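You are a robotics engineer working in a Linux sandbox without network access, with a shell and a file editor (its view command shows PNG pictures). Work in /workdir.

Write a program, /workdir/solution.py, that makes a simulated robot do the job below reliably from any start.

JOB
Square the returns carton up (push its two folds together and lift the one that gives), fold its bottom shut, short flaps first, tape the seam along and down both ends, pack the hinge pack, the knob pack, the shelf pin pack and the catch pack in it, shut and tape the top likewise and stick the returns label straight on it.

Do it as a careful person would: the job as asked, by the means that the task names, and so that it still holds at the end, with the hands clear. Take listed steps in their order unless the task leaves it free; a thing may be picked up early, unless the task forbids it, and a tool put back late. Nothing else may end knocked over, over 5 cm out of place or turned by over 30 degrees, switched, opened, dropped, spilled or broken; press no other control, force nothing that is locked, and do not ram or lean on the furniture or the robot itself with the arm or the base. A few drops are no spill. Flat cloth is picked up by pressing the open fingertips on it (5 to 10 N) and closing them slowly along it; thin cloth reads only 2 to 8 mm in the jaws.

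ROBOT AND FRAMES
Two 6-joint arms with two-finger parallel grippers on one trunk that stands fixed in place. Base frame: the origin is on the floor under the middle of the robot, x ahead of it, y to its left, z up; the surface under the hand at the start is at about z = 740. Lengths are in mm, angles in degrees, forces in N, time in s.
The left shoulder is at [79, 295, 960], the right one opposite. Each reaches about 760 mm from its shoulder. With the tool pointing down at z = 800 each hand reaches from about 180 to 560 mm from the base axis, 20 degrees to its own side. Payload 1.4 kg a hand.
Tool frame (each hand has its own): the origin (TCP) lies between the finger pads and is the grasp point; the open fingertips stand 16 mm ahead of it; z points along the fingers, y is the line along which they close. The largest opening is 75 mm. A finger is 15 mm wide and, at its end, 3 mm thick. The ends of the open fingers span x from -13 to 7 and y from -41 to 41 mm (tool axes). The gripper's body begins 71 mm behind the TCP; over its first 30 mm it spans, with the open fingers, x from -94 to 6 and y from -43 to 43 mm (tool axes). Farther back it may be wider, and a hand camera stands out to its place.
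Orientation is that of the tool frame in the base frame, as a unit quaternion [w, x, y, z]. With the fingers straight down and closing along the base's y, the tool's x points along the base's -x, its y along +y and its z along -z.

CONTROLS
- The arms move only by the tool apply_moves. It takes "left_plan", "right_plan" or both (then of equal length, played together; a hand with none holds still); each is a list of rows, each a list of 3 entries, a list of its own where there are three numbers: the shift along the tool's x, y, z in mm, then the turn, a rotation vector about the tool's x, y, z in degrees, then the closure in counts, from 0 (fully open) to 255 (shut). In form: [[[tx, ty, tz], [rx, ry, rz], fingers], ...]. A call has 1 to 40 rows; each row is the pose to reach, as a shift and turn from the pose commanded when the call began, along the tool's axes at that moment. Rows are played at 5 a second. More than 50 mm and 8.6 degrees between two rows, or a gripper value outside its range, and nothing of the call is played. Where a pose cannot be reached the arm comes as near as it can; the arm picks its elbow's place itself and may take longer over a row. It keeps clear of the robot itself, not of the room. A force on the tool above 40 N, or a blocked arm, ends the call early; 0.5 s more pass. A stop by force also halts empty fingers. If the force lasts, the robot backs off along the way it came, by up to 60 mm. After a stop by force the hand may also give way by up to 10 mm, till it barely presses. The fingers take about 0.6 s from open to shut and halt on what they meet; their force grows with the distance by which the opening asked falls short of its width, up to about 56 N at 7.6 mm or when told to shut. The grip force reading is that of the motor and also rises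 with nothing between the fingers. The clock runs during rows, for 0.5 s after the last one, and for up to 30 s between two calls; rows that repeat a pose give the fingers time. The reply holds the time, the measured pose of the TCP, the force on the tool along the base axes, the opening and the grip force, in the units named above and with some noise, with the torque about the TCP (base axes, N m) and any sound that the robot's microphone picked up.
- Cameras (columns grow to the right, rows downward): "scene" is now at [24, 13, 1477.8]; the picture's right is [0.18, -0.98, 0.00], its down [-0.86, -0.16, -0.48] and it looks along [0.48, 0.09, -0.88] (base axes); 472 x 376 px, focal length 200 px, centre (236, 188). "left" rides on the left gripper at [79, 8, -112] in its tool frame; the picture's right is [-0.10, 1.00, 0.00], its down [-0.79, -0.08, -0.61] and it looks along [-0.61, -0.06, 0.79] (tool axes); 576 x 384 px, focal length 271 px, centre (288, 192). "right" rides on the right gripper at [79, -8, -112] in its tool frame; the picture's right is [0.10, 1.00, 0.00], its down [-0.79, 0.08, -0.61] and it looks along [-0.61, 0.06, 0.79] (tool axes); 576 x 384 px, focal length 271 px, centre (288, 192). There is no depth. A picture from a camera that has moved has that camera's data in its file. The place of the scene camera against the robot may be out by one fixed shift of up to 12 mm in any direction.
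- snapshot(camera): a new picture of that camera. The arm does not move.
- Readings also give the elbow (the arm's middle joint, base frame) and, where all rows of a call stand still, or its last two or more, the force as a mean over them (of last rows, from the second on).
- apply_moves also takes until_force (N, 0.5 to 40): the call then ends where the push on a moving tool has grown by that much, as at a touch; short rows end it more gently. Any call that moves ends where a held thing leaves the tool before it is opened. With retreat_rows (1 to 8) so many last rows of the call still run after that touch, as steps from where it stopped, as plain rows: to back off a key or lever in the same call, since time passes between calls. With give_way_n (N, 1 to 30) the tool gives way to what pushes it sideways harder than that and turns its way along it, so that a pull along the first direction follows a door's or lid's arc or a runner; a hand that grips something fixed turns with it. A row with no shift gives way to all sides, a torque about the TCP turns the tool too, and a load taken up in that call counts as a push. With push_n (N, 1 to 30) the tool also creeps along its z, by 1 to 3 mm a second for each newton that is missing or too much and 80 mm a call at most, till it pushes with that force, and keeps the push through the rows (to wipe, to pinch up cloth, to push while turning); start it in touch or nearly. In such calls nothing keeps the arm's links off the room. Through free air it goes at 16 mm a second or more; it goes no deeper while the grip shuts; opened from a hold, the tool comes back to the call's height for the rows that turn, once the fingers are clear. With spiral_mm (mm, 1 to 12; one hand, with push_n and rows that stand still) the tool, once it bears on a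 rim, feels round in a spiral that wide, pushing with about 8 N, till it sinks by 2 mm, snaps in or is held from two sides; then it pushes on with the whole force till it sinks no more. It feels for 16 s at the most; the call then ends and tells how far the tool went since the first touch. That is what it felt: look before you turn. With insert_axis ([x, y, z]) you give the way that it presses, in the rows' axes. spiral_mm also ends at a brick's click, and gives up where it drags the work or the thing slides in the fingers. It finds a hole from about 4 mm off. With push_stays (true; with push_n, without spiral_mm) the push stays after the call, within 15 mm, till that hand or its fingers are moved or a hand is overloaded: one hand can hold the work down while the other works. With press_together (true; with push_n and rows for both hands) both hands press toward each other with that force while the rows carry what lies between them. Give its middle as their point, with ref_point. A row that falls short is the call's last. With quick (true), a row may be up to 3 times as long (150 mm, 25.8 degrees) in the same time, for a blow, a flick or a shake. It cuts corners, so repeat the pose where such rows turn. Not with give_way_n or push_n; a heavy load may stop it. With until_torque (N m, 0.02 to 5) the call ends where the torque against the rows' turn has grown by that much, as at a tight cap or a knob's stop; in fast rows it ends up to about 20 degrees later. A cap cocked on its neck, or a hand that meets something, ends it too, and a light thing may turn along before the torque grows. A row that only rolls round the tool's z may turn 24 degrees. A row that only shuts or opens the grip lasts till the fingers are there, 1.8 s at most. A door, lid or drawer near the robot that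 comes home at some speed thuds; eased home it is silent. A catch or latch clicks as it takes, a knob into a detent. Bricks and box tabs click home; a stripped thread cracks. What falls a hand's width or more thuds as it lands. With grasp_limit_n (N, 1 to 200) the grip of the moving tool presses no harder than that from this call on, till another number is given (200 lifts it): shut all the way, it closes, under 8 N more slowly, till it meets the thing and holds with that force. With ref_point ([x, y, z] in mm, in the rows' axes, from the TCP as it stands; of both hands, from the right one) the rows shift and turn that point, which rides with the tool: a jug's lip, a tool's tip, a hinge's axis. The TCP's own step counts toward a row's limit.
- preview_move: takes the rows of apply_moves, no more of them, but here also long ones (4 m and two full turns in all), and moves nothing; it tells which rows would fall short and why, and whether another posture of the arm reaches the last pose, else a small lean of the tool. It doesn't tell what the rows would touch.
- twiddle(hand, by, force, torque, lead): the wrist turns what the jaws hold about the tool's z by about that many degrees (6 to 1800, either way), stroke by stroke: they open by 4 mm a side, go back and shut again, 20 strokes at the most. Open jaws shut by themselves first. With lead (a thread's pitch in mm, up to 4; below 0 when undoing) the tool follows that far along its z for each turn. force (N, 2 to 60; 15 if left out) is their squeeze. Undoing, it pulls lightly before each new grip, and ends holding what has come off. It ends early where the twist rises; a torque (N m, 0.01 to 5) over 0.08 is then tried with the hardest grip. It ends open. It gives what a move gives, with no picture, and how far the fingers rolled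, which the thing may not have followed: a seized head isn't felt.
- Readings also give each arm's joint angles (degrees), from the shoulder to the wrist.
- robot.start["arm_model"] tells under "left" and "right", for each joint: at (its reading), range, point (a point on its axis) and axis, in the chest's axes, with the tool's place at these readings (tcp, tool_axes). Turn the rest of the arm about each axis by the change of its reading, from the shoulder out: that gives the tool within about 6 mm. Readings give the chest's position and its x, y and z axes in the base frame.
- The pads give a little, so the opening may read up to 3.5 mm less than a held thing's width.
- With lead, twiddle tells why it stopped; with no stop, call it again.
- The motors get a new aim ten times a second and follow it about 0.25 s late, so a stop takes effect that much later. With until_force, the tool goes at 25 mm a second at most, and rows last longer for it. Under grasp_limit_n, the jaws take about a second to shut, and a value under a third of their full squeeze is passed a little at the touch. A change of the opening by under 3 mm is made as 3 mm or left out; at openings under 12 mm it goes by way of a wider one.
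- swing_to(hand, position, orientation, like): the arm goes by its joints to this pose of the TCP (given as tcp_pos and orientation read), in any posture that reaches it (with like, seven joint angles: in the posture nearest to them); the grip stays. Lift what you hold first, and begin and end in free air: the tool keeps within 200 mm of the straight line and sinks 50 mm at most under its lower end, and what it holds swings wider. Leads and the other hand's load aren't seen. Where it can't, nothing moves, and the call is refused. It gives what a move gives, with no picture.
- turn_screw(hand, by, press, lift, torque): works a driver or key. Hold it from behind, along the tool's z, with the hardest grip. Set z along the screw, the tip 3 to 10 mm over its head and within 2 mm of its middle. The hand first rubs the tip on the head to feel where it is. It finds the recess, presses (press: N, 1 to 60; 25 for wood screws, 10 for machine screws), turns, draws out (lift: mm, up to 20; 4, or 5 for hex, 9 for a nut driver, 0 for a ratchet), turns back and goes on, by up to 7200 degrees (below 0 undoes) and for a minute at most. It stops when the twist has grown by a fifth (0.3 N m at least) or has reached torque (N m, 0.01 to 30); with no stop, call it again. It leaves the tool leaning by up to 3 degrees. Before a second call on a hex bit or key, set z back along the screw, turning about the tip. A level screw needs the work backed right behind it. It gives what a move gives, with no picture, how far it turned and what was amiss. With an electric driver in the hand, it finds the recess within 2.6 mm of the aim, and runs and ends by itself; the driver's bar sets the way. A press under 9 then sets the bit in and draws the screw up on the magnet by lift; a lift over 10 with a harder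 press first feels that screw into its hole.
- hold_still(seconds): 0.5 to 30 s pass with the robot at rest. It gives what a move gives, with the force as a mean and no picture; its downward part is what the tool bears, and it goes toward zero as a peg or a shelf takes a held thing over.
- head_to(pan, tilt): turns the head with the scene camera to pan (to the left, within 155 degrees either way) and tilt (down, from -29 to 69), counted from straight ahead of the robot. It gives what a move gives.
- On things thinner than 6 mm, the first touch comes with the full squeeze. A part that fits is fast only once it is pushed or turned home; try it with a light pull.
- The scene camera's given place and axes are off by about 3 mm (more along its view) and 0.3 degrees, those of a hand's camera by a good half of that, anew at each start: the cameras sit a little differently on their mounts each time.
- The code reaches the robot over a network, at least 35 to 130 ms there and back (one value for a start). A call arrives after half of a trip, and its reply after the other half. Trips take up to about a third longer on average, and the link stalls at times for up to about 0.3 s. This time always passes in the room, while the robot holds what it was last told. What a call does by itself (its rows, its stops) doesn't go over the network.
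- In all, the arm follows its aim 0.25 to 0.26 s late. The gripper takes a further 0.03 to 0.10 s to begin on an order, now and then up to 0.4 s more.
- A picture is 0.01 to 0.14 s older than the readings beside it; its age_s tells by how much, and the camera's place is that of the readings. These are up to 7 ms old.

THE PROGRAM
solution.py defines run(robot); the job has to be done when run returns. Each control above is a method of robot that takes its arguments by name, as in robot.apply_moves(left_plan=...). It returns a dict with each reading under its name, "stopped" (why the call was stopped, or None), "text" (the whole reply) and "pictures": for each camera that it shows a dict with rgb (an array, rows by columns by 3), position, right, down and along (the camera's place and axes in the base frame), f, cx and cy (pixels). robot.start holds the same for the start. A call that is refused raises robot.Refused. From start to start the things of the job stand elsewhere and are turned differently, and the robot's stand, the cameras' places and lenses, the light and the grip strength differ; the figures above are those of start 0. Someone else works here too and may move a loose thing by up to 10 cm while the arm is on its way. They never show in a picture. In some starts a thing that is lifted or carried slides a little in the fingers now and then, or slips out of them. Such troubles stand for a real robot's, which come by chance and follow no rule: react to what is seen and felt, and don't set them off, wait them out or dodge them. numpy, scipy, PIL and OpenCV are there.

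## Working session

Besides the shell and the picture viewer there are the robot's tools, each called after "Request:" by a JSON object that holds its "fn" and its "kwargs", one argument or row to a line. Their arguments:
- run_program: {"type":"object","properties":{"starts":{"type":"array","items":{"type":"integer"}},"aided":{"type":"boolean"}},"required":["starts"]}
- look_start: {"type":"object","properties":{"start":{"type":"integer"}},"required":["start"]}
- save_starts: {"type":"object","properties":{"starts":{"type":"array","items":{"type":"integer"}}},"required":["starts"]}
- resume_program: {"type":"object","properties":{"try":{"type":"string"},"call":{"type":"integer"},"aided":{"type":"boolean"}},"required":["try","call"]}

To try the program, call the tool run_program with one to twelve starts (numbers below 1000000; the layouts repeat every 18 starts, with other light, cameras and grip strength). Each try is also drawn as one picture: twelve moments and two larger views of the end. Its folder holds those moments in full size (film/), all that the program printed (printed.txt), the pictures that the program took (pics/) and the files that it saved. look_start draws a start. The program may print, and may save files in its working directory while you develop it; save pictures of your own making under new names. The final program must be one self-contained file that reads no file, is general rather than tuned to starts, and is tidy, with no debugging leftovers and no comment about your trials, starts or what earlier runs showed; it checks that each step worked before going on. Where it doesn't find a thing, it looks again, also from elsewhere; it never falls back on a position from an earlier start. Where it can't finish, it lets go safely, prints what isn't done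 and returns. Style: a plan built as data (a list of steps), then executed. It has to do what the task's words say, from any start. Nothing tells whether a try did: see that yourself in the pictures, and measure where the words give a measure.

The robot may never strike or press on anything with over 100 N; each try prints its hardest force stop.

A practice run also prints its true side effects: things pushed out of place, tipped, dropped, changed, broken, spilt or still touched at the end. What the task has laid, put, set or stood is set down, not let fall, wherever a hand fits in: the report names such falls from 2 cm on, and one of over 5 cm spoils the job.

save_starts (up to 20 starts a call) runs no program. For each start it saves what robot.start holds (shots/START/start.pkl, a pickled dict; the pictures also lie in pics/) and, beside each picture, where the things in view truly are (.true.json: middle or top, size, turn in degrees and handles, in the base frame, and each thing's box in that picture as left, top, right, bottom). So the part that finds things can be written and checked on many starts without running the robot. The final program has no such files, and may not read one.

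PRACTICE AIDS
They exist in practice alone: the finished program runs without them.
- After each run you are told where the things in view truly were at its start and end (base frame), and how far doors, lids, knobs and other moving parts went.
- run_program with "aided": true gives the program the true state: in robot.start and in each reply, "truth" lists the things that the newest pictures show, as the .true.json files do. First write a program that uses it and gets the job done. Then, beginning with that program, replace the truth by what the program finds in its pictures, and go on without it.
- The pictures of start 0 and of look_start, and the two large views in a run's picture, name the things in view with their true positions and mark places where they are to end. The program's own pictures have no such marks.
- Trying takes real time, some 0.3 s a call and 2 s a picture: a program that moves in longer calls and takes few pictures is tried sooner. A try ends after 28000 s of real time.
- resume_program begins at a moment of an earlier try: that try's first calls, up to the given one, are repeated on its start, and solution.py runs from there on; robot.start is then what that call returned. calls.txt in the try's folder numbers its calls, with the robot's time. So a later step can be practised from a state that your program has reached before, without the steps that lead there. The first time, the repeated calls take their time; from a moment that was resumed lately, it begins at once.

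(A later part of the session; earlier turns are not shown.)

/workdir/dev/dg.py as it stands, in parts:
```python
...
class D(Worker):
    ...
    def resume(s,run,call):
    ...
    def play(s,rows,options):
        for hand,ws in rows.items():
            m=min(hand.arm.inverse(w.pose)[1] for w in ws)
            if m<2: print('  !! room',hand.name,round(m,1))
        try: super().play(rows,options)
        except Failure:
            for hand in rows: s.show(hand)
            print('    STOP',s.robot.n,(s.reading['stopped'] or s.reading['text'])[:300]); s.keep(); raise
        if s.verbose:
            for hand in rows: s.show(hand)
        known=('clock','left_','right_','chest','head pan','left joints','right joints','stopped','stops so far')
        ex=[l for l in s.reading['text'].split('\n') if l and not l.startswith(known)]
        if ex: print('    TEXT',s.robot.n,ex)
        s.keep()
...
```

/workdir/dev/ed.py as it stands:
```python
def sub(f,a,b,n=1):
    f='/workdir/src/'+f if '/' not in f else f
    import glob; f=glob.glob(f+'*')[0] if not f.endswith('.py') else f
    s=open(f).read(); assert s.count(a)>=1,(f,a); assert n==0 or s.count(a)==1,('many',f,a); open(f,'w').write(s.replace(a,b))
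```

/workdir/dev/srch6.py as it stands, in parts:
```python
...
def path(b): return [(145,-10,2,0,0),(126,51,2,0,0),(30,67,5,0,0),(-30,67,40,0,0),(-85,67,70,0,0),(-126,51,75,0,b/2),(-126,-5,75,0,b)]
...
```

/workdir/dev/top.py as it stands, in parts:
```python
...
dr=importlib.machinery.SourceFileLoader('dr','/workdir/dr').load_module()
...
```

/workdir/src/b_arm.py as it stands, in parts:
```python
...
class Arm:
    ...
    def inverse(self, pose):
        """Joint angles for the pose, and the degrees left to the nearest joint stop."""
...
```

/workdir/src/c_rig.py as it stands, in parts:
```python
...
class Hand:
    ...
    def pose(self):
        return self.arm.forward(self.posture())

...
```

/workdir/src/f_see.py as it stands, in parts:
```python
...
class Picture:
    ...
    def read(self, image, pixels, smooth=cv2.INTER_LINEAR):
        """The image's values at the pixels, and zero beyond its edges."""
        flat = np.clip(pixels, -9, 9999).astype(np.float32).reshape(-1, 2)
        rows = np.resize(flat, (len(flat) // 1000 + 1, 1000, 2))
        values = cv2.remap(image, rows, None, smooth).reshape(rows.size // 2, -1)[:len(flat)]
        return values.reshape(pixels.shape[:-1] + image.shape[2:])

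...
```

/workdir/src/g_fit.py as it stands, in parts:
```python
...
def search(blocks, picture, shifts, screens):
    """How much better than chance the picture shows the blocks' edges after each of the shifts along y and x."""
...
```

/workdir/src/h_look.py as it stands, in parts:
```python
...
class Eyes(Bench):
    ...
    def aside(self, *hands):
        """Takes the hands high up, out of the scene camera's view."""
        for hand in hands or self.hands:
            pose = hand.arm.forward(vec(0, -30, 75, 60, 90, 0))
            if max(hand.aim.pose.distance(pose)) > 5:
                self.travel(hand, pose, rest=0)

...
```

```bash
cd /workdir; python3 - <<'E'
import sys; sys.path.insert(0,'dev')
from ed import sub
sub('i_steps','''        left, right, carton, gun = self.left, self.right, self.carton, self.gun
''','''        left, right, carton, gun = self.left, self.right, self.carton, self.gun
        self.aside(left)
''')
E
cat > sm <<'E'
#!/usr/bin/env python3
# summary of the last n runs' logs: troubles and big errors only
import sys,glob,re
n=int(sys.argv[1]) if len(sys.argv)>1 else 1
for d in sorted(glob.glob('/workdir/runs/*'))[-n:]:
    print('##',d[14:]); last=''
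    try: L=open(d+'/log.txt').read().split('\n')
    except Exception as e: print(e); continue
    for l in L:
        s=l.strip()
        if s.startswith('=='): last=s[3:].split(', clock')[0].replace(' at call','@'); continue
        if s.startswith(('STEP','##','[','plan','grip','gauge','!!','STOP')) or not s: continue
        if s.startswith('look'):
            m=re.search(r'ERR ([-\d ]+)\|([-\d ]+)',s); sh=float(s.split()[3]); mv=[float(x) for x in s.split('moved')[1].split()]
            e=max(abs(float(x)) for x in m.group(1).split()) if m else 0; a=abs(float(m.group(2).split()[2])) if m else 0
            if e<7 and a<5 and sh>.62 and mv[0]<20 and mv[1]<15: continue
        if s.startswith('slip'):
            if max(float(x) for x in s.split()[1:3])<8: continue
        if s.startswith(('TEXT','(between')) and not re.search('thud|crack|tear|snap|crush|left the',s): continue
        print(' ',('('+last+') ' if last else '')+s[:int(sys.argv[2]) if len(sys.argv)>2 else 150]); last=''
E
chmod +x sm
```

```text
(no output)
```

Request:
{"fn": "run_program", "kwargs": {
  "starts": [0,1,3,10,13,16],
  "aided": true
}}

```text
start 0: the program ran to its end; ended at 276 s after 130 calls; force stops 0; side effects: none; picture: runs/092_start0/film.png
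truly, at the start (base frame, mm): returns carton middle [394.0, -98.0, 742.0], turned -74.0 degrees; hinge pack middle [396.0, 376.0, 760.0], turned -41.0 degrees; returns carton inside top [349.0, -111.0, 823.0], turned -74.0 degrees; knob pack middle [369.0, 116.0, 759.0], turned -6.0 degrees; shelf pin pack middle [284.0, 226.0, 755.0], turned -34.0 degrees; catch pack middle [513.0, 266.0, 757.0], turned 178.0 degrees; returns label middle [460.0, 149.0, 815.0], turned -90.0 degrees; label feeder middle [486.0, 149.0, 777.0], turned -90.0 degrees; returns carton left bottom flap middle [300.0, -93.0, 748.0], turned to 0.0 degrees (shut 90.0, open 0.0); returns carton front bottom flap middle [304.0, -123.0, 742.0], turned to 0.0 degrees (shut 90.0, open 0.0); returns carton left wall middle [386.0, -69.0, 748.0], turned to 2.0 degrees (shut 90.0, open 0.0); returns carton left top flap middle [472.0, -44.0, 748.0], turned to 0.0 degrees (shut 90.0, open 0.0); returns carton back bottom flap middle [348.0, -277.0, 751.0], turned to 0.0 degrees (shut 90.0, open 0.0); returns carton front top flap middle [484.0, -72.0, 742.0], turned to 0.0 degrees (shut 90.0, open 0.0); returns carton back wall middle [438.0, -251.0, 751.0], turned to 178.0 degrees (shut 90.0, open 0.0); returns carton back top flap middle [528.0, -226.0, 751.0], turned to 0.0 degrees (shut 90.0, open 0.0)
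truly, at the end (base frame, mm): returns carton back bottom flap middle [531.0, -127.0, 967.0], turned to -8.6 degrees (shut 90.0, open 0.0)
truly, parts that move: returns carton left bottom flap turns from 90 (shut) to 0 (open) degrees: 0 at the start, -0.2 to 0 on the way, -0.2 at the end; returns carton front bottom flap turns from 90 (shut) to 0 (open) degrees: 0 at the start, 0 to 0.4 on the way, 0.3 at the end; returns carton left wall turns from 90 (shut) to 0 (open) degrees: 2 at the start, 2 to 135 on the way, 77.1 at the end; returns carton left top flap turns from 90 (shut) to 0 (open) degrees: 0 at the start, 0 to 0 on the way, -0 at the end; returns carton back bottom flap turns from 90 (shut) to 0 (open) degrees: 0 at the start, -20 to 0 on the way, -8.6 at the end; returns carton front top flap turns from 90 (shut) to 0 (open) degrees: 0 at the start, 0 to 0.1 on the way, 0.1 at the end; returns carton back wall turns from 90 (shut) to 0 (open) degrees: 178 at the start, 45 to 178 on the way, 102.9 at the end; returns carton back top flap turns from 90 (shut) to 0 (open) degrees: 0 at the start, 0 to 0.2 on the way, 0.2 at the end

start 1: the program ran to its end; ended at 348 s after 176 calls; force stops 0; side effects: none; picture: runs/092_start1/film.png
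truly, at the start (base frame, mm): returns carton middle [297.0, -224.0, 742.0], turned -53.0 degrees; hinge pack middle [470.0, 201.0, 760.0], turned -104.0 degrees; returns carton inside top [259.0, -252.0, 823.0], turned -53.0 degrees; knob pack middle [254.0, 265.0, 759.0], turned -139.0 degrees; shelf pin pack middle [241.0, 73.0, 755.0], turned -28.0 degrees; catch pack middle [359.0, 131.0, 757.0], turned 85.0 degrees; returns label middle [464.0, 65.0, 815.0], turned -94.0 degrees; returns carton left top flap middle [351.0, -146.0, 748.0], turned to 0.0 degrees (shut 90.0, open 0.0); returns carton left wall middle [279.0, -200.0, 748.0], turned to 2.0 degrees (shut 90.0, open 0.0); returns carton front top flap middle [372.0, -168.0, 742.0], turned to 0.0 degrees (shut 90.0, open 0.0); returns carton left bottom flap middle [207.0, -254.0, 748.0], turned to 0.0 degrees (shut 90.0, open 0.0); returns carton front bottom flap middle [222.0, -280.0, 742.0], turned to 0.0 degrees (shut 90.0, open 0.0); label feeder middle [490.0, 63.0, 777.0], turned -94.0 degrees; returns carton back wall middle [392.0, -353.0, 751.0], turned to 178.0 degrees (shut 90.0, open 0.0); returns carton back top flap middle [468.0, -296.0, 751.0], turned to 0.0 degrees (shut 90.0, open 0.0); returns carton back bottom flap middle [317.0, -409.0, 751.0], turned to 0.0 degrees (shut 90.0, open 0.0)
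truly, at the end (base frame, mm): returns carton middle [353.0, -137.0, 874.0], turned -91.0 degrees; hinge pack middle [470.0, 201.0, 760.0], turned -104.0 degrees; returns carton inside top [435.0, -138.0, 921.0], turned -91.0 degrees; knob pack middle [254.0, 265.0, 759.0], turned -139.0 degrees; shelf pin pack middle [241.0, 73.0, 755.0], turned -28.0 degrees; returns label middle [464.0, 65.0, 815.0], turned -94.0 degrees; returns carton left bottom flap middle [433.0, -53.0, 960.0], turned to 25.3 degrees (shut 90.0, open 0.0); returns carton right bottom flap middle [435.0, -240.0, 959.0], turned to 29.0 degrees (shut 90.0, open 0.0); returns carton front bottom flap middle [352.0, -137.0, 968.0], turned to -1.5 degrees (shut 90.0, open 0.0); returns carton back bottom flap middle [521.0, -159.0, 967.0], turned to -8.6 degrees (shut 90.0, open 0.0); returns carton left wall middle [435.0, -36.0, 874.0], turned to 82.6 degrees (shut 90.0, open 0.0); returns carton right wall middle [433.0, -260.0, 874.0], turned to 82.6 degrees (shut 90.0, open 0.0); returns carton back wall middle [515.0, -159.0, 874.0], turned to 97.4 degrees (shut 90.0, open 0.0); returns carton left top flap middle [435.0, -36.0, 784.0], turned to -0.5 degrees (shut 90.0, open 0.0); returns carton right top flap middle [432.0, -260.0, 784.0], turned to 0.0 degrees (shut 90.0, open 0.0); returns carton front top flap middle [354.0, -137.0, 780.0], turned to 1.4 degrees (shut 90.0, open 0.0)
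truly, parts that move: returns carton left top flap turns from 90 (shut) to 0 (open) degrees: 0 at the start, -0.5 to 0.4 on the way, -0.5 at the end; returns carton left wall turns from 90 (shut) to 0 (open) degrees: 2 at the start, 2 to 135 on the way, 82.6 at the end; returns carton front top flap turns from 90 (shut) to 0 (open) degrees: 0 at the start, 0 to 3.7 on the way, 1.4 at the end; returns carton left bottom flap turns from 90 (shut) to 0 (open) degrees: 0 at the start, -1.7 to 53.3 on the way, 25.3 at the end; returns carton front bottom flap turns from 90 (shut) to 0 (open) degrees: 0 at the start, -9 to 0.5 on the way, -1.5 at the end; returns carton back wall turns from 90 (shut) to 0 (open) degrees: 178 at the start, 45 to 178 on the way, 97.4 at the end; returns carton back top flap turns from 90 (shut) to 0 (open) degrees: 0 at the start, -0.1 to 1.2 on the way, 0.3 at the end; returns carton back bottom flap turns from 90 (shut) to 0 (open) degrees: 0 at the start, -21.2 to 0.5 on the way, -8.6 at the end

start 3: the program ran to its end; ended at 881 s after 477 calls; force stops 0; side effects: none; picture: runs/092_start3/film.png
truly, at the start (base frame, mm): returns carton middle [341.0, -226.0, 742.0], turned -96.0 degrees; hinge pack middle [286.0, -1.0, 760.0], turned -114.0 degrees; returns carton inside top [294.0, -221.0, 823.0], turned -96.0 degrees; knob pack middle [285.0, 108.0, 759.0], turned -19.0 degrees; shelf pin pack middle [421.0, -38.0, 755.0], turned 47.0 degrees; catch pack middle [370.0, 232.0, 757.0], turned 30.0 degrees; returns label middle [526.0, 141.0, 815.0], turned -126.0 degrees; returns carton left wall middle [344.0, -196.0, 748.0], turned to 2.0 degrees (shut 90.0, open 0.0); returns carton left bottom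 flap middle [255.0, -187.0, 748.0], turned to 0.0 degrees (shut 90.0, open 0.0); returns carton front bottom flap middle [248.0, -217.0, 742.0], turned to 0.0 degrees (shut 90.0, open 0.0); returns carton left top flap middle [434.0, -205.0, 748.0], turned to 0.0 degrees (shut 90.0, open 0.0); returns carton front top flap middle [434.0, -236.0, 742.0], turned to 0.0 degrees (shut 90.0, open 0.0); returns carton back wall middle [325.0, -385.0, 751.0], turned to 178.0 degrees (shut 90.0, open 0.0); returns carton back bottom flap middle [232.0, -376.0, 751.0], turned to 0.0 degrees (shut 90.0, open 0.0); returns carton back top flap middle [418.0, -395.0, 751.0], turned to 0.0 degrees (shut 90.0, open 0.0); label feeder middle [547.0, 126.0, 777.0], turned -126.0 degrees
truly, at the end (base frame, mm): returns carton back bottom flap middle [475.0, -171.0, 967.0], turned to -7.7 degrees (shut 90.0, open 0.0); returns carton left bottom flap middle [391.0, -37.0, 964.0], turned to 0.7 degrees (shut 90.0, open 0.0)
truly, parts that move: returns carton left wall turns from 90 (shut) to 0 (open) degrees: 2 at the start, 2 to 135 on the way, 74 at the end; returns carton left bottom flap turns from 90 (shut) to 0 (open) degrees: 0 at the start, 0 to 2.3 on the way, 0.7 at the end; returns carton front bottom flap turns from 90 (shut) to 0 (open) degrees: 0 at the start, 0 to 0.8 on the way, 0.7 at the end; returns carton left top flap turns from 90 (shut) to 0 (open) degrees: 0 at the start, 0 to 0 on the way, -0 at the end; returns carton front top flap turns from 90 (shut) to 0 (open) degrees: 0 at the start, 0 to 0.1 on the way, 0.1 at the end; returns carton back wall turns from 90 (shut) to 0 (open) degrees: 178 at the start, 45 to 178 on the way, 106 at the end;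 returns carton back bottom flap turns from 90 (shut) to 0 (open) degrees: 0 at the start, -20.3 to 0 on the way, -7.7 at the end; returns carton back top flap turns from 90 (shut) to 0 (open) degrees: 0 at the start, 0 to 7.3 on the way, 1.4 at the end

start 10: the program ran to its end; ended at 353 s after 148 calls; force stops 0; side effects: none; picture: runs/092_start10/film.png
truly, at the start (base frame, mm): returns carton middle [330.0, -20.0, 742.0], turned -90.0 degrees; hinge pack middle [223.0, 143.0, 760.0], turned -3.0 degrees; returns carton inside top [283.0, -20.0, 823.0], turned -90.0 degrees; knob pack middle [196.0, 262.0, 759.0], turned 83.0 degrees; shelf pin pack middle [373.0, 201.0, 755.0], turned -99.0 degrees; catch pack middle [342.0, 317.0, 757.0], turned 166.0 degrees; returns label middle [460.0, 220.0, 815.0], turned -90.0 degrees; returns carton left bottom flap middle [240.0, 10.0, 748.0], turned to 0.0 degrees (shut 90.0, open 0.0); returns carton front bottom flap middle [236.0, -20.0, 742.0], turned to 0.0 degrees (shut 90.0, open 0.0); returns carton left wall middle [330.0, 10.0, 748.0], turned to 2.0 degrees (shut 90.0, open 0.0); label feeder middle [486.0, 220.0, 777.0], turned -90.0 degrees; returns carton left top flap middle [420.0, 10.0, 748.0], turned to 0.0 degrees (shut 90.0, open 0.0); returns carton back bottom flap middle [236.0, -180.0, 751.0], turned to 0.0 degrees (shut 90.0, open 0.0); returns carton front top flap middle [424.0, -20.0, 742.0], turned to 0.0 degrees (shut 90.0, open 0.0); returns carton back wall middle [330.0, -180.0, 751.0], turned to 178.0 degrees (shut 90.0, open 0.0); returns carton back top flap middle [424.0, -180.0, 751.0], turned to 0.0 degrees (shut 90.0, open 0.0)
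truly, at the end (base frame, mm): returns carton back bottom flap middle [513.0, -140.0, 967.0], turned to -7.9 degrees (shut 90.0, open 0.0)
truly, parts that move: returns carton left bottom flap turns from 90 (shut) to 0 (open) degrees: 0 at the start, -0.3 to 0 on the way, -0.3 at the end; returns carton front bottom flap turns from 90 (shut) to 0 (open) degrees: 0 at the start, 0 to 0.8 on the way, 0.7 at the end; returns carton left wall turns from 90 (shut) to 0 (open) degrees: 2 at the start, 2 to 135 on the way, 86.7 at the end; returns carton left top flap turns from 90 (shut) to 0 (open) degrees: 0 at the start, 0 to 0 on the way, -0 at the end; returns carton back bottom flap turns from 90 (shut) to 0 (open) degrees: 0 at the start, -19.2 to 0.8 on the way, -7.9 at the end; returns carton front top flap turns from 90 (shut) to 0 (open) degrees: 0 at the start, 0 to 0 on the way, 0 at the end; returns carton back wall turns from 90 (shut) to 0 (open) degrees: 178 at the start, 45 to 178 on the way, 106.8 at the end; returns carton back top flap turns from 90 (shut) to 0 (open) degrees: 0 at the start, 0 to 0.1 on the way, 0.1 at the end

start 13: the program ran to its end; ended at 355 s after 175 calls; force stops 6, the hardest at 50 N; side effects: none; picture: runs/092_start13/film.png
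truly, at the start (base frame, mm): returns carton middle [327.0, -31.0, 742.0], turned -2.0 degrees; hinge pack middle [272.0, 242.0, 760.0], turned -152.0 degrees; returns carton inside top [325.0, -78.0, 823.0], turned -2.0 degrees; knob pack middle [445.0, 404.0, 759.0], turned -2.0 degrees; shelf pin pack middle [399.0, 165.0, 755.0], turned -36.0 degrees; catch pack middle [264.0, 356.0, 757.0], turned 121.0 degrees; returns label middle [530.0, 177.0, 815.0], turned -79.0 degrees; returns carton left wall middle [297.0, -30.0, 748.0], turned to 2.0 degrees (shut 90.0, open 0.0); returns carton left bottom flap middle [294.0, -120.0, 748.0], turned to 0.0 degrees (shut 90.0, open 0.0); returns carton left top flap middle [299.0, 60.0, 748.0], turned to 0.0 degrees (shut 90.0, open 0.0); returns carton front bottom flap middle [324.0, -125.0, 742.0], turned to 0.0 degrees (shut 90.0, open 0.0); returns carton front top flap middle [330.0, 63.0, 742.0], turned to 0.0 degrees (shut 90.0, open 0.0); returns carton back wall middle [486.0, -36.0, 751.0], turned to 178.0 degrees (shut 90.0, open 0.0); returns carton back bottom flap middle [483.0, -130.0, 751.0], turned to 0.0 degrees (shut 90.0, open 0.0); returns carton back top flap middle [489.0, 58.0, 751.0], turned to 0.0 degrees (shut 90.0, open 0.0); label feeder middle [555.0, 182.0, 777.0], turned -79.0 degrees
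truly, at the end (base frame, mm): returns carton middle [418.0, -108.0, 742.0], turned -86.0 degrees; returns carton inside top [371.0, -111.0, 824.0], turned -86.0 degrees; shelf pin pack middle [399.0, 165.0, 755.0], turned -36.0 degrees; returns label middle [530.0, 177.0, 815.0], turned -79.0 degrees
truly, parts that move: returns carton left wall turns from 90 (shut) to 0 (open) degrees: 2 at the start, 2 to 2 on the way, 2 at the end; returns carton left bottom flap turns from 90 (shut) to 0 (open) degrees: 0 at the start, 0 to 0.5 on the way, 0.2 at the end; returns carton left top flap turns from 90 (shut) to 0 (open) degrees: 0 at the start, 0 to 3.5 on the way, 0.4 at the end; returns carton front bottom flap turns from 90 (shut) to 0 (open) degrees: 0 at the start, -0.1 to 0.2 on the way, 0.2 at the end; returns carton front top flap turns from 90 (shut) to 0 (open) degrees: 0 at the start, -3.2 to 0 on the way, -0 at the end; returns carton back wall turns from 90 (shut) to 0 (open) degrees: 178 at the start, 178 to 178 on the way, 178 at the end; returns carton back bottom flap turns from 90 (shut) to 0 (open) degrees: 0 at the start, 0 to 0.6 on the way, 0.4 at the end; returns carton back top flap turns from 90 (shut) to 0 (open) degrees: 0 at the start, -1.1 to 0 on the way, -0.2 at the end

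start 16: the program ran to its end; ended at 343 s after 163 calls; force stops 6, the hardest at 47 N; side effects: none; picture: runs/092_start16/film.png
truly, at the start (base frame, mm): returns carton middle [315.0, -151.0, 742.0], turned -85.0 degrees; hinge pack middle [273.0, 34.0, 760.0], turned -104.0 degrees; returns carton inside top [268.0, -155.0, 823.0], turned -85.0 degrees; knob pack middle [232.0, 146.0, 759.0], turned 123.0 degrees; shelf pin pack middle [317.0, 260.0, 755.0], turned 162.0 degrees; catch pack middle [385.0, 91.0, 757.0], turned -91.0 degrees; returns label middle [479.0, 83.0, 815.0], turned -97.0 degrees; returns carton back wall middle [329.0, -310.0, 751.0], turned to 178.0 degrees (shut 90.0, open 0.0); returns carton left wall middle [313.0, -121.0, 748.0], turned to 2.0 degrees (shut 90.0, open 0.0); label feeder middle [505.0, 79.0, 777.0], turned -97.0 degrees; returns carton back top flap middle [422.0, -302.0, 751.0], turned to 0.0 degrees (shut 90.0, open 0.0); returns carton front top flap middle [409.0, -143.0, 742.0], turned to 0.0 degrees (shut 90.0, open 0.0); returns carton left top flap middle [403.0, -113.0, 748.0], turned to 0.0 degrees (shut 90.0, open 0.0); returns carton back bottom flap middle [235.0, -318.0, 751.0], turned to 0.0 degrees (shut 90.0, open 0.0); returns carton front bottom flap middle [222.0, -159.0, 742.0], turned to 0.0 degrees (shut 90.0, open 0.0); returns carton left bottom flap middle [223.0, -128.0, 748.0], turned to 0.0 degrees (shut 90.0, open 0.0)
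truly, at the end (base frame, mm): returns carton middle [396.0, -147.0, 742.0], turned -92.0 degrees; hinge pack middle [273.0, 34.0, 760.0], turned -104.0 degrees; returns carton inside top [349.0, -146.0, 823.0], turned -92.0 degrees; catch pack middle [385.0, 91.0, 757.0], turned -91.0 degrees; returns label middle [479.0, 83.0, 815.0], turned -97.0 degrees
truly, parts that move: returns carton back wall turns from 90 (shut) to 0 (open) degrees: 178 at the start, 178 to 178 on the way, 178 at the end; returns carton left wall turns from 90 (shut) to 0 (open) degrees: 2 at the start, 2 to 2 on the way, 2 at the end; returns carton back top flap turns from 90 (shut) to 0 (open) degrees: 0 at the start, 0 to 0 on the way, 0 at the end; returns carton front top flap turns from 90 (shut) to 0 (open) degrees: 0 at the start, 0 to 0 on the way, -0 at the end; returns carton left top flap turns from 90 (shut) to 0 (open) degrees: 0 at the start, 0 to 0.4 on the way, 0.3 at the end; returns carton back bottom flap turns from 90 (shut) to 0 (open) degrees: 0 at the start, 0 to 0 on the way, 0 at the end; returns carton front bottom flap turns from 90 (shut) to 0 (open) degrees: 0 at the start, 0 to 0 on the way, 0 at the end; returns carton left bottom flap turns from 90 (shut) to 0 (open) degrees: 0 at the start, 0 to 0 on the way, 0 at the end
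```

```bash
cd /workdir; ./sm 6
```

```text
## 092_start0
  (square@ 108) look 113 sl 0.78 carton 404 -172 825 y-95 [-1 5 3 -0 5] ERR -1 -8 2|-1 0 1 [-4 5 3 -0 4] moved 7 0
  left_tcp_pos: [523.3, -49.7, 1000.8]
  left_orientation: [0.357, 0.5, 0.635, -0.468]
  left_contact_force: [0.0, -0.9, 0.1]
  left_mean force: [0.24, -0.31, 0.54]
  left_torque: [0.0, 0.01, 0.0]
  left_finger_gap: 39.8
  left_finger_force: 0.1
  left_joint angles: [23.2, 46.0, 0.0, 58.6, 25.6, 28.3,
  stand it bottom up: a move was cut short: out of reach
  look 127 s 0.68 carton 449 -117 874 y-85 [12 1 -0 -5 -1] moved 86 90
  ~~~~~~~~~~~~~~~~~^^^^^^^^^^^^^^^
  File "/workdir/src/j_run.py", line 77, in carry_out
  self.recover()
  ~~~~~~~~~~~~^^
  File "/workdir/dev/dg.py", line 67, in recover
  super().recover(); s.mark('recovered')
  ~~~~~~~~~~~~~~~^^
  File "/workdir/src/j_run.py", line 64, in recover
  self.look_at_flaps()
  ~~~~~~~~~~~~~~~~~~^^
  File "/workdir/dev/dg.py", line 72, in look_at_flaps
  b=dict(s.carton.angles); super().look_at_flaps()
  ~~~~~~~~~~~~~~~~~~~~~^^
  File "/workdir/src/h_look.py", line 130, in look_at_flaps
  for key in itertools.product([1], (Carton.SHORT, Carton.LONG)[covered:], (1, -1)):
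  ~~~~~~~~~~~~~~~~~~~~~~~~~~~^^^^^^^^^^
  TypeError: slice indices must be integers or None or have an __index__ method
  END 129 270 NOT DONE crash
## 092_start1
  (shift 134@ 159) ~~~~~~~~~~^^^^
  File "/workdir/src/j_run.py", line 70, in act
  getattr(self, action)(*details)
  ~~~~~~~~~~~~~~~~~~~~~^^^^^^^^^^
  File "/workdir/src/i_steps.py", line 574, in tip_short
  self.stroke(Carton.SHORT, (-20, 0, 22, 44, 66), 22, wedge, 30, 16)
  ~~~~~~~~~~~^^^^^^^^^^^^^^^^^^^^^^^^^^^^^^^^^^^^^^^^^^^^^^^^^^^^^^^
  File "/workdir/src/i_steps.py", line 569, in stroke
  self.look_at_flaps()
  ~~~~~~~~~~~~~~~~~~^^
  File "/workdir/dev/dg.py", line 72, in look_at_flaps
  b=dict(s.carton.angles); super().look_at_flaps()
  ~~~~~~~~~~~~~~~~~~~~~^^
  File "/workdir/src/h_look.py", line 130, in look_at_flaps
  for key in itertools.product([1], (Carton.SHORT, Carton.LONG)[covered:], (1, -1)):
  ~~~~~~~~~~~~~~~~~~~~~~~~~~~^^^^^^^^^^
  TypeError: slice indices must be integers or None or have an __index__ method
  END 175 344 NOT DONE crash
## 092_start10
  find the things: the knob pack is not to be seen
  (square@ 126) left_tcp_pos: [513.8, -84.0, 989.2]
  left_orientation: [0.344, 0.497, 0.657, -0.45]
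  left_contact_force: [-0.6, 0.0, 0.2]
  left_mean force: [-0.05, 0.16, 0.14]
  left_torque: [0.01, -0.04, 0.01]
  left_finger_gap: 39.8
  left_finger_force: 0.1
  left_joint angles: [27.7, 47.8, 0.0, 56.4, 25.1, 34.
  stand it bottom up: a move was cut short: out of reach
  look 145 s 0.71 carton 440 -129 875 y-82 [17 0 -2 -5 0] moved 55 91
  ~~~~~~~~~~~~~~~~~^^^^^^^^^^^^^^^
  File "/workdir/src/j_run.py", line 77, in carry_out
  self.recover()
  ~~~~~~~~~~~~^^
  File "/workdir/dev/dg.py", line 67, in recover
  super().recover(); s.mark('recovered')
  ~~~~~~~~~~~~~~~^^
  File "/workdir/src/j_run.py", line 64, in recover
  self.look_at_flaps()
  ~~~~~~~~~~~~~~~~~~^^
  File "/workdir/dev/dg.py", line 72, in look_at_flaps
  b=dict(s.carton.angles); super().look_at_flaps()
  ~~~~~~~~~~~~~~~~~~~~~^^
  File "/workdir/src/h_look.py", line 130, in look_at_flaps
  for key in itertools.product([1], (Carton.SHORT, Carton.LONG)[covered:], (1, -1)):
  ~~~~~~~~~~~~~~~~~~~~~~~~~~~^^^^^^^^^^
  TypeError: slice indices must be integers or None or have an __index__ method
  END 147 346 NOT DONE crash
## 092_start13
  (park_gun@ 51) look 63 slr 0.77 carton 473 -121 746 y-6 [88 0 0 0 0] ERR 1 -1 0|-0 -1 -0 [-0 -0 -0 -0 -0] moved 61 41
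  look 86 slr 0.76 carton 430 -191 746 y-86 [88 0 0 0 0] ERR 1 -1 0|-1 -0 -0 [0 0 -0 -0 -0] moved 20 6
  (slide@ 86) square the carton up: a move was cut short: stopped in row 12 (left hand): the force on the tool passed its limit at 44 N (the readings are from after
  (slide@ 101) square the carton up: a move was cut short: stopped in row 11 (left hand): the force on the tool passed its limit at 49 N (the readings are from after
  (slide@ 116) square the carton up: a move was cut short: stopped in row 11 (left hand): the force on the tool passed its limit at 48 N (the readings are from after
  (slide@ 131) square the carton up: a move was cut short: stopped in row 11 (left hand): the force on the tool passed its limit at 50 N (the readings are from after
  (slide@ 146) square the carton up: a move was cut short: stopped in row 10 (left hand): the force on the tool passed its limit at 50 N (the readings are from after
  (slide@ 161) square the carton up: a move was cut short: stopped in row 10 (left hand): the force on the tool passed its limit at 45 N (the readings are from after
  (free_hands@ 174) END 174 352 NOT DONE square the carton up
## 092_start16
  (park_gun@ 51) look 63 slr 0.72 carton 359 -241 746 y-74 [88 0 0 0 0] ERR 1 -1 1|-1 -0 -0 [0 0 0 0 0] moved 44 16
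  (slide@ 74) square the carton up: a move was cut short: stopped in row 11 (left hand): the force on the tool passed its limit at 45 N (the readings are from after
  (slide@ 89) square the carton up: a move was cut short: stopped in row 10 (left hand): the force on the tool passed its limit at 46 N (the readings are from after
  (slide@ 104) square the carton up: a move was cut short: stopped in row 10 (left hand): the force on the tool passed its limit at 47 N (the readings are from after
  (slide@ 119) square the carton up: a move was cut short: stopped in row 10 (left hand): the force on the tool passed its limit at 47 N (the readings are from after
  (slide@ 134) square the carton up: a move was cut short: stopped in row 10 (left hand): the force on the tool passed its limit at 46 N (the readings are from after
  (slide@ 149) square the carton up: a move was cut short: stopped in row 11 (left hand): the force on the tool passed its limit at 44 N (the readings are from after
  (free_hands@ 162) END 162 340 NOT DONE square the carton up
## 092_start3
  find the things: the table is not to be seen
  (make_room@ 108) look 120 slr 0.66 carton 356 -270 746 y-103 [88 0 0 0 0] ERR 2 -1 1|-1 0 -1 [0 0 0 0 0] moved 25 8
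  look 154 slr 0.67 carton 355 -267 746 y-91 [88 0 0 0 0] ERR 1 -3 1|-1 0 0 [0 0 0 0 0] moved 26 2
  square the carton up: the flat carton does not slide
  (recovered@ 205) look 217 slr 0.69 carton 347 -271 746 y-87 [88 0 0 0 0] ERR 0 -2 1|-1 -0 -1 [0 0 0 0 0] moved 34 7
  look 222 slr 0.62 carton 348 -270 746 y-87 [88 0 0 0 0] ERR 2 -1 1|-1 -0 -1 [0 0 0 0 0] moved 1 0
  look 294 slr 0.69 carton 359 -263 746 y-89 [88 0 0 0 0] ERR 2 -2 1|-1 -0 -0 [0 0 0 0 0] moved 22 5
  square the carton up: the flat carton does not slide
  (recovered@ 301) look 313 slr 0.70 carton 364 -271 746 y-84 [88 0 0 0 0] ERR 1 -0 0|-1 -0 -0 [0 0 0 0 0] moved 20 4
  square the carton up: the flat carton does not slide
  (square@ 455) left_tcp_pos: [488.7, -113.7, 1000.0]
  left_orientation: [0.387, 0.506, 0.565, -0.524]
  left_contact_force: [-0.2, -0.3, 0.1]
  left_mean force: [-0.08, 0.29, 0.49]
  left_torque: [0.01, -0.02, 0.01]
  left_finger_gap: 39.6
  left_finger_force: 0.1
  left_joint angles: [29.6, 44.5, 0.0, 71.7, -5.7,
  stand it bottom up: a move was cut short: out of reach
  look 474 s 0.70 carton 393 -151 873 y-91 [16 1 -1 -3 -2] ERR 2 -3 -1|0 0 1 [-0 1 -2 4 -2] moved 80 90
  ~~~~~~~~~~~~~~~~~^^^^^^^^^^^^^^^
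  File "/workdir/src/j_run.py", line 77, in carry_out
  self.recover()
  ~~~~~~~~~~~~^^
  File "/workdir/dev/dg.py", line 67, in recover
  super().recover(); s.mark('recovered')
  ~~~~~~~~~~~~~~~^^
  File "/workdir/src/j_run.py", line 64, in recover
  self.look_at_flaps()
  ~~~~~~~~~~~~~~~~~~^^
  File "/workdir/dev/dg.py", line 72, in look_at_flaps
  b=dict(s.carton.angles); super().look_at_flaps()
  ~~~~~~~~~~~~~~~~~~~~~^^
  File "/workdir/src/h_look.py", line 130, in look_at_flaps
  for key in itertools.product([1], (Carton.SHORT, Carton.LONG)[covered:], (1, -1)):
  ~~~~~~~~~~~~~~~~~~~~~~~~~~~^^^^^^^^^^
  TypeError: slice indices must be integers or None or have an __index__ method
  END 476 874 NOT DONE crash
```

```bash
cd /workdir; sed -i 's/(Carton.SHORT, Carton.LONG)\[covered:\]/(Carton.SHORT, Carton.LONG)[int(covered):]/' src/h_look.py; grep -h -i "reach" runs/092_start0/calls.txt | cut -c1-600 | head -3; head -c 600 runs/092_start0/calls.txt; echo; grep -A12 "== slide" runs/092_start13/log.txt | head -16 | cut -c1-330; grep -A6 "== slide" runs/092_start16/log.txt | head -8 | cut -c1-330;  grep -B3 -A3 "STOP" runs/092_start0/log.txt | cut -c1-250
```

```text
1 1.3 s head_to
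2 4.4 s apply_moves
3 6.8 s apply_moves
4 6.9 s snapshot
5 11.9 s apply_moves
6 12.0 s snapshot
7 13.6 s apply_moves
8 13.7 s snapshot
9 17.6 s apply_moves
10 17.7 s snapshot
11 20.6 s apply_moves
12 20.7 s snapshot
13 24.8 s apply_moves
14 24.9 s snapshot
15 27.5 s apply_moves
16 27.6 s snapshot
17 34.6 s apply_moves
18 38.5 s apply_moves
19 38.6 s snapshot
20 43.9 s apply_moves
21 44.0 s snapshot
22 46.6 s apply_moves
23 46.7 s snapshot
24 52.0 s apply_moves
25 53.8 s apply_moves
26 53.9 s snapshot
27 58.3 s apply_moves
28 58.4 s snapshot
29 61.7 s apply_moves
30 61.8 s snaps
== slide at call 86, clock 186, real 348, cpu 58
   look 91 slr 0.75 carton 431 -190 746 y-86 [88 0 0 0 0] ERR 2 0 -1|-1 -0 0 [0 0 -0 -0 -0] moved 2 0
[93] l p=388 20 754 e=0 0 0|0 0 0 F=-1 6 9 g=0/42 q=32 38 124 -18 75 31
[93] r p=417 -404 756 e=0 0 0|0 0 0 F=-2 -1 3 g=10/0 q=-24 60 73 65 64 -33
    STOP 93 stopped in row 12 (left hand): the force on the tool passed its limit at 44 N (the readings are from after the stop); the commanded pose is now the measured one
square the carton up: a move was cut short: stopped in row 12 (left hand): the force on the tool passed its limit at 44 N (the readings are from after the stop); the commanded pose is now the measured one
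   look 100 s 0.80 carton 429 -190 746 y-86 [88 0 0 0 0] moved 2 0
== recovered at call 100, clock 212, real 375, cpu 59
   look 101 s 0.80 carton 430 -190 746 y-86 [88 0 0 0 0] moved 0 0
== slide at call 101, clock 212, real 376, cpu 60
   look 106 slr 0.74 carton 431 -189 746 y-86 [88 0 0 0 0] ERR 1 1 -1|-1 -0 0 [0 0 -0 -0 -0] moved 1 0
[108] l p=386 16 755 e=0 0 0|0 0 0 F=0 2 1 g=0/0 q=32 38 124 -18 74 32
[108] r p=417 -403 756 e=0 0 0|0 0 0 F=-3 2 2 g=8/0 q=-24 61 72 66 64 -33
    STOP 108 stopped in row 11 (left hand): the force on the tool passed its limit at 49 N (the readings are from after the stop); the commanded pose is now the measured one
square the carton up: a move was cut short: stopped in row 11 (left hand): the force on the tool passed its limit at 49 N (the readings are from after the stop); the commanded pose is now the measured one
   look 115 s 0.80 carton 429 -190 746 y-86 [88 0 0 0 0] moved 2 0
== slide at call 74, clock 166, real 284, cpu 57
   look 79 slr 0.72 carton 394 -228 746 y-92 [88 0 0 0 0] ERR 2 -0 0|-1 0 0 [0 0 0 0 0] moved 1 0
[81] l p=372 -17 755 e=0 0 0|0 0 0 F=-0 1 2 g=0/0 q=38 39 121 -19 77 31
[81] r p=359 -441 757 e=0 0 0|0 0 0 F=-3 3 3 g=10/0 q=-35 54 85 61 62 -35
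    STOP 81 stopped in row 11 (left hand): the force on the tool passed its limit at 45 N (the readings are from after the stop); the commanded pose is now the measured one
square the carton up: a move was cut short: stopped in row 11 (left hand): the force on the tool passed its limit at 45 N (the readings are from after the stop); the commanded pose is now the measured one
   look 88 s 0.77 carton 393 -228 746 y-92 [88 0 0 0 0] moved 1 0
--
  grip l stand the carton up: cost 60 room 16 19 29 36 52 34 33 31 30 12 clear 16 8 26 15 11 11 11 7 7 40
   look 113 sl 0.78 carton 404 -172 825 y-95 [-1 5 3 -0 5] ERR -1 -8 2|-1 0 1 [-4 5 3 -0 4] moved 7 0
[120] l p=527 -54 997 e=-6 0 8|-1 4 1 F=0 -1 0 g=40/0 q=23 46 59 26 28 -22
    STOP 120 clock: 259.6
left_tcp_pos: [523.3, -49.7, 1000.8]
left_orientation: [0.357, 0.5, 0.635, -0.468]
left_contact_force: [0.0, -0.9, 0.1]
```

```bash
cd /workdir; sed -n 1,60p runs/092_start3/log.txt | cut -c1-170; sed -n 1,6p runs/092_start10/log.txt
```

```text
STEP 0 find the things 0
find the things: the table is not to be seen
== recovered at call 40, clock 93, real 139, cpu 18
  gauge -2 0 0 -0.4 errs 1 1 1 1 1 1 1 1
== survey at call 73, clock 161, real 248, cpu 56
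STEP 1 lay the tape gun ready 73
   look 76 sr 0.80 tape g 446 -594 769 y0 ERR -2 2 0|0 0 -0 moved 2 0
   look 81 sr 0.77 tape g 449 -595 825 y0 ERR 0 2 -1|0 -0 -0 moved 4 1
      slip 5 1 gap 21.8/58
   look 84 sr 0.77 tape g 345 -664 832 y19 ERR -1 0 -1|-1 1 0 tilt2 moved 3 1
      slip 5 1 gap 21.8/58
   look 90 sr 0.81 tape g 347 -659 769 y20 ERR -0 1 0|-0 -0 -0 moved 3 0
== park_gun at call 90, clock 213, real 305, cpu 59
STEP 2 square the carton up 90
   look 94 sl 0.82 shelf  421 -38 755 y47 ERR 1 -0 0|0 0 0 moved 2 1
   look 99 sl 0.81 shelf  420 -36 810 y47 ERR 3 -0 -0|0 0 0 tilt1 moved 4 0
      slip 4 0 gap 44.1/18
   look 102 sl 0.83 shelf  460 281 814 y-60 ERR 1 -2 -1|0 1 0 tilt1 moved 0 1
      slip 0 1 gap 44.1/18
   look 108 sl 0.80 shelf  459 282 755 y-60 ERR 1 -1 0|-0 -0 0 moved 2 0
== make_room at call 108, clock 246, real 351, cpu 61
   look 109 s 0.75 carton 333 -305 746 y-96 [88 0 0 0 0] moved 3 0
   look 114 slr 0.70 carton 332 -306 746 y-97 [88 0 0 0 0] ERR 2 -1 0|-1 0 -1 [0 0 0 0 0] moved 1 1
   look 120 slr 0.66 carton 356 -270 746 y-103 [88 0 0 0 0] ERR 2 -1 1|-1 0 -1 [0 0 0 0 0] moved 25 8
   look 125 slr 0.65 carton 355 -271 746 y-102 [88 0 0 0 0] ERR 1 -2 1|-1 0 -0 [0 0 0 0 0] moved 1 1
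   look 131 slr 0.63 carton 363 -265 746 y-99 [88 0 0 0 0] ERR 2 1 1|-1 0 -0 [-0 0 0 0 0] moved 17 6
   look 137 slr 0.65 carton 362 -266 746 y-99 [88 0 0 0 0] ERR 1 -0 1|-1 0 0 [-0 0 0 0 0] moved 2 0
   look 143 slr 0.66 carton 353 -269 746 y-91 [88 0 0 0 0] ERR 3 -3 1|-1 0 -1 [0 0 0 0 0] moved 9 7
   look 148 slr 0.64 carton 352 -266 746 y-91 [88 0 0 0 0] ERR 2 1 1|-1 0 -0 [0 0 0 0 0] moved 3 1
   look 154 slr 0.67 carton 355 -267 746 y-91 [88 0 0 0 0] ERR 1 -3 1|-1 0 0 [0 0 0 0 0] moved 26 2
   look 159 slr 0.65 carton 356 -266 746 y-92 [88 0 0 0 0] ERR 2 -1 1|-1 0 -0 [0 0 0 0 0] moved 2 0
   look 165 slr 0.64 carton 368 -264 746 y-89 [88 0 0 0 0] ERR 2 -3 1|-1 -0 0 [0 0 0 0 0] moved 14 6
   look 170 slr 0.69 carton 368 -263 746 y-88 [88 0 0 0 0] ERR 2 -2 1|-1 -0 0 [0 0 0 0 0] moved 1 0
   look 176 slr 0.67 carton 348 -261 746 y-88 [88 0 0 0 0] ERR 2 -2 1|-1 -0 -0 [0 0 0 0 0] moved 8 1
   look 181 slr 0.64 carton 348 -259 746 y-87 [88 0 0 0 0] ERR 2 0 1|-1 -0 0 [0 0 0 0 0] moved 2 0
   look 187 slr 0.68 carton 363 -264 746 y-87 [88 0 0 0 0] ERR 2 -2 1|-1 -0 -0 [0 0 0 0 0] moved 18 6
   look 193 slr 0.69 carton 363 -262 746 y-88 [88 0 0 0 0] ERR 1 -0 1|-1 -0 -1 [0 0 0 0 0] moved 2 1
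   look 199 slr 0.70 carton 340 -278 746 y-88 [88 0 0 0 0] ERR 3 -1 1|-1 -0 -1 [0 0 0 0 0] moved 1 0
square the carton up: the flat carton does not slide
   look 205 s 0.77 carton 340 -276 746 y-87 [88 0 0 0 0] moved 2 1
== recovered at call 205, clock 405, real 582, cpu 107
   look 206 s 0.76 carton 340 -276 746 y-87 [88 0 0 0 0] moved 0 0
   look 211 slr 0.63 carton 340 -277 746 y-88 [88 0 0 0 0] ERR 3 0 1|-1 -0 -1 [0 0 0 0 0] moved 1 0
   look 217 slr 0.69 carton 347 -271 746 y-87 [88 0 0 0 0] ERR 0 -2 1|-1 -0 -1 [0 0 0 0 0] moved 34 7
   look 222 slr 0.62 carton 348 -270 746 y-87 [88 0 0 0 0] ERR 2 -1 1|-1 -0 -1 [0 0 0 0 0] moved 1 0
   look 228 slr 0.67 carton 371 -263 746 y-91 [88 0 0 0 0] ERR 1 -3 1|-1 0 -1 [-0 0 0 0 0] moved 11 3
   look 233 slr 0.66 carton 372 -263 746 y-91 [88 0 0 0 0] ERR 2 -2 1|-1 0 -0 [-0 0 0 0 0] moved 1 0
   look 239 slr 0.67 carton 350 -261 746 y-90 [88 0 0 0 0] ERR 2 -2 1|-1 0 -0 [0 0 0 0 0] moved 9 0
   look 244 slr 0.64 carton 348 -259 746 y-90 [88 0 0 0 0] ERR 1 1 1|-1 -0 0 [0 0 0 0 0] moved 3 1
   look 250 slr 0.67 carton 369 -265 746 y-89 [88 0 0 0 0] ERR 1 -3 1|-1 -0 0 [0 0 0 0 0] moved 12 4
   look 255 slr 0.68 carton 369 -264 746 y-89 [88 0 0 0 0] ERR 2 -2 1|-1 -0 -0 [0 0 0 0 0] moved 1 0
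   look 261 slr 0.68 carton 348 -262 746 y-88 [88 0 0 0 0] ERR 1 -2 1|-1 -0 0 [0 0 0 0 0] moved 8 1
   look 266 slr 0.65 carton 349 -260 746 y-88 [88 0 0 0 0] ERR 1 0 1|-1 -0 0 [0 0 0 0 0] moved 2 0
   look 272 slr 0.66 carton 368 -265 746 y-89 [88 0 0 0 0] ERR 1 -3 1|-1 -0 0 [0 0 0 0 0] moved 14 5
   look 277 slr 0.67 carton 368 -263 746 y-89 [88 0 0 0 0] ERR 1 -1 1|-1 -0 -0 [0 0 0 0 0] moved 2 0
   look 283 slr 0.67 carton 348 -260 746 y-88 [88 0 0 0 0] ERR 0 -2 1|-1 -0 0 [0 0 0 0 0] moved 8 1
   look 288 slr 0.64 carton 349 -258 746 y-88 [88 0 0 0 0] ERR 1 1 1|-1 -0 0 [0 0 0 0 0] moved 3 0
   look 294 slr 0.69 carton 359 -263 746 y-89 [88 0 0 0 0] ERR 2 -2 1|-1 -0 -0 [0 0 0 0 0] moved 22 5
square the carton up: the flat carton does not slide
   look 301 s 0.75 carton 357 -260 746 y-89 [88 0 0 0 0] moved 3 0
STEP 0 find the things 0
find the things: the knob pack is not to be seen
== recovered at call 41, clock 107, real 210, cpu 42
  gauge 11 2 0 -0.2 errs 2 0 1 0 1 1 0 1
== survey at call 75, clock 180, real 323, cpu 79
STEP 1 lay the tape gun ready 75
```

```bash
cd /workdir; python3 - <<'E'
import sys; sys.path.insert(0,'dev')
from ed import sub
sub('/workdir/dev/dg.py',"(s.reading['stopped'] or s.reading['text'])[:300]","(s.reading['stopped'] or str([l for l in s.reading['text'].split('\\n') if 'reach' in l]))[:300]")
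E
sed -n '118,122p' runs/092_start0/calls.txt; cat runs/092_start0/printed.txt | head; cat > /tmp/t.py <<'E'
import sys; sys.path[:0]=['/workdir/dev']
from top import *
import zlib
for run,calls in (('092_start0',(119,120)),):
  for c in calls:
    g=D(dr.Dry(0)); g.mem={}; g.resume(run,c); h=g.left
    print(c,h.q,h.nominal.inverse(h.sent),h.sent.p,h.aim.pose.p,h.offset)
E
python3 /tmp/t.py
```

```text
118 255.6 s apply_moves
119 257.8 s apply_moves
120 259.6 s apply_moves
121 260.8 s apply_moves
122 262.4 s apply_moves
119 [ 23.3  46.1  58.6  25.6  28.4 -22.6] (array([ 23.3,  46.9,  58.4,  25.2,  29.3, -26.1]), np.float64(27.30786635630261)) [529.9 -50.1 991.8] [533.2 -54.1 988.2] [ 0.5  0.3  0.2 -2.   2.  -2.3]
120 [ 23.2  46.   58.6  25.6  28.3 -22.2] (array([ 23.3,  46.9,  58.4,  25.2,  29.3, -26.1]), np.float64(27.30786635630261)) [529.9 -50.1 991.8] [533.2 -54.1 988.2] [ 0.5  0.3  0.2 -2.   2.  -2.3]
```

```bash
cd /workdir; ls runs/092_start3/pics | head -5; cat runs/092_start3/pics/$(ls runs/092_start3/pics | grep json | head -1); ls runs/092_start3/pics | wc -l; grep -c snapshot runs/092_start3/calls.txt; du -sh runs; df -h /workdir | tail -1
```

```text
000_left.json
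000_left.png
000_right.json
000_right.png
000_scene.json
{"position": [184.4, 85.9, 1100.3], "right": [0.1063, 0.9943, 0.003], "down": [0.78, -0.0854, 0.6199], "along": [0.6168, -0.0636, -0.7846], "f": 270.6, "cx": 288.0, "cy": 192.0, "age_s": 0.098}458
226
2.3G	runs
/dev/vda        252G  3.8G   78G   5% /
```

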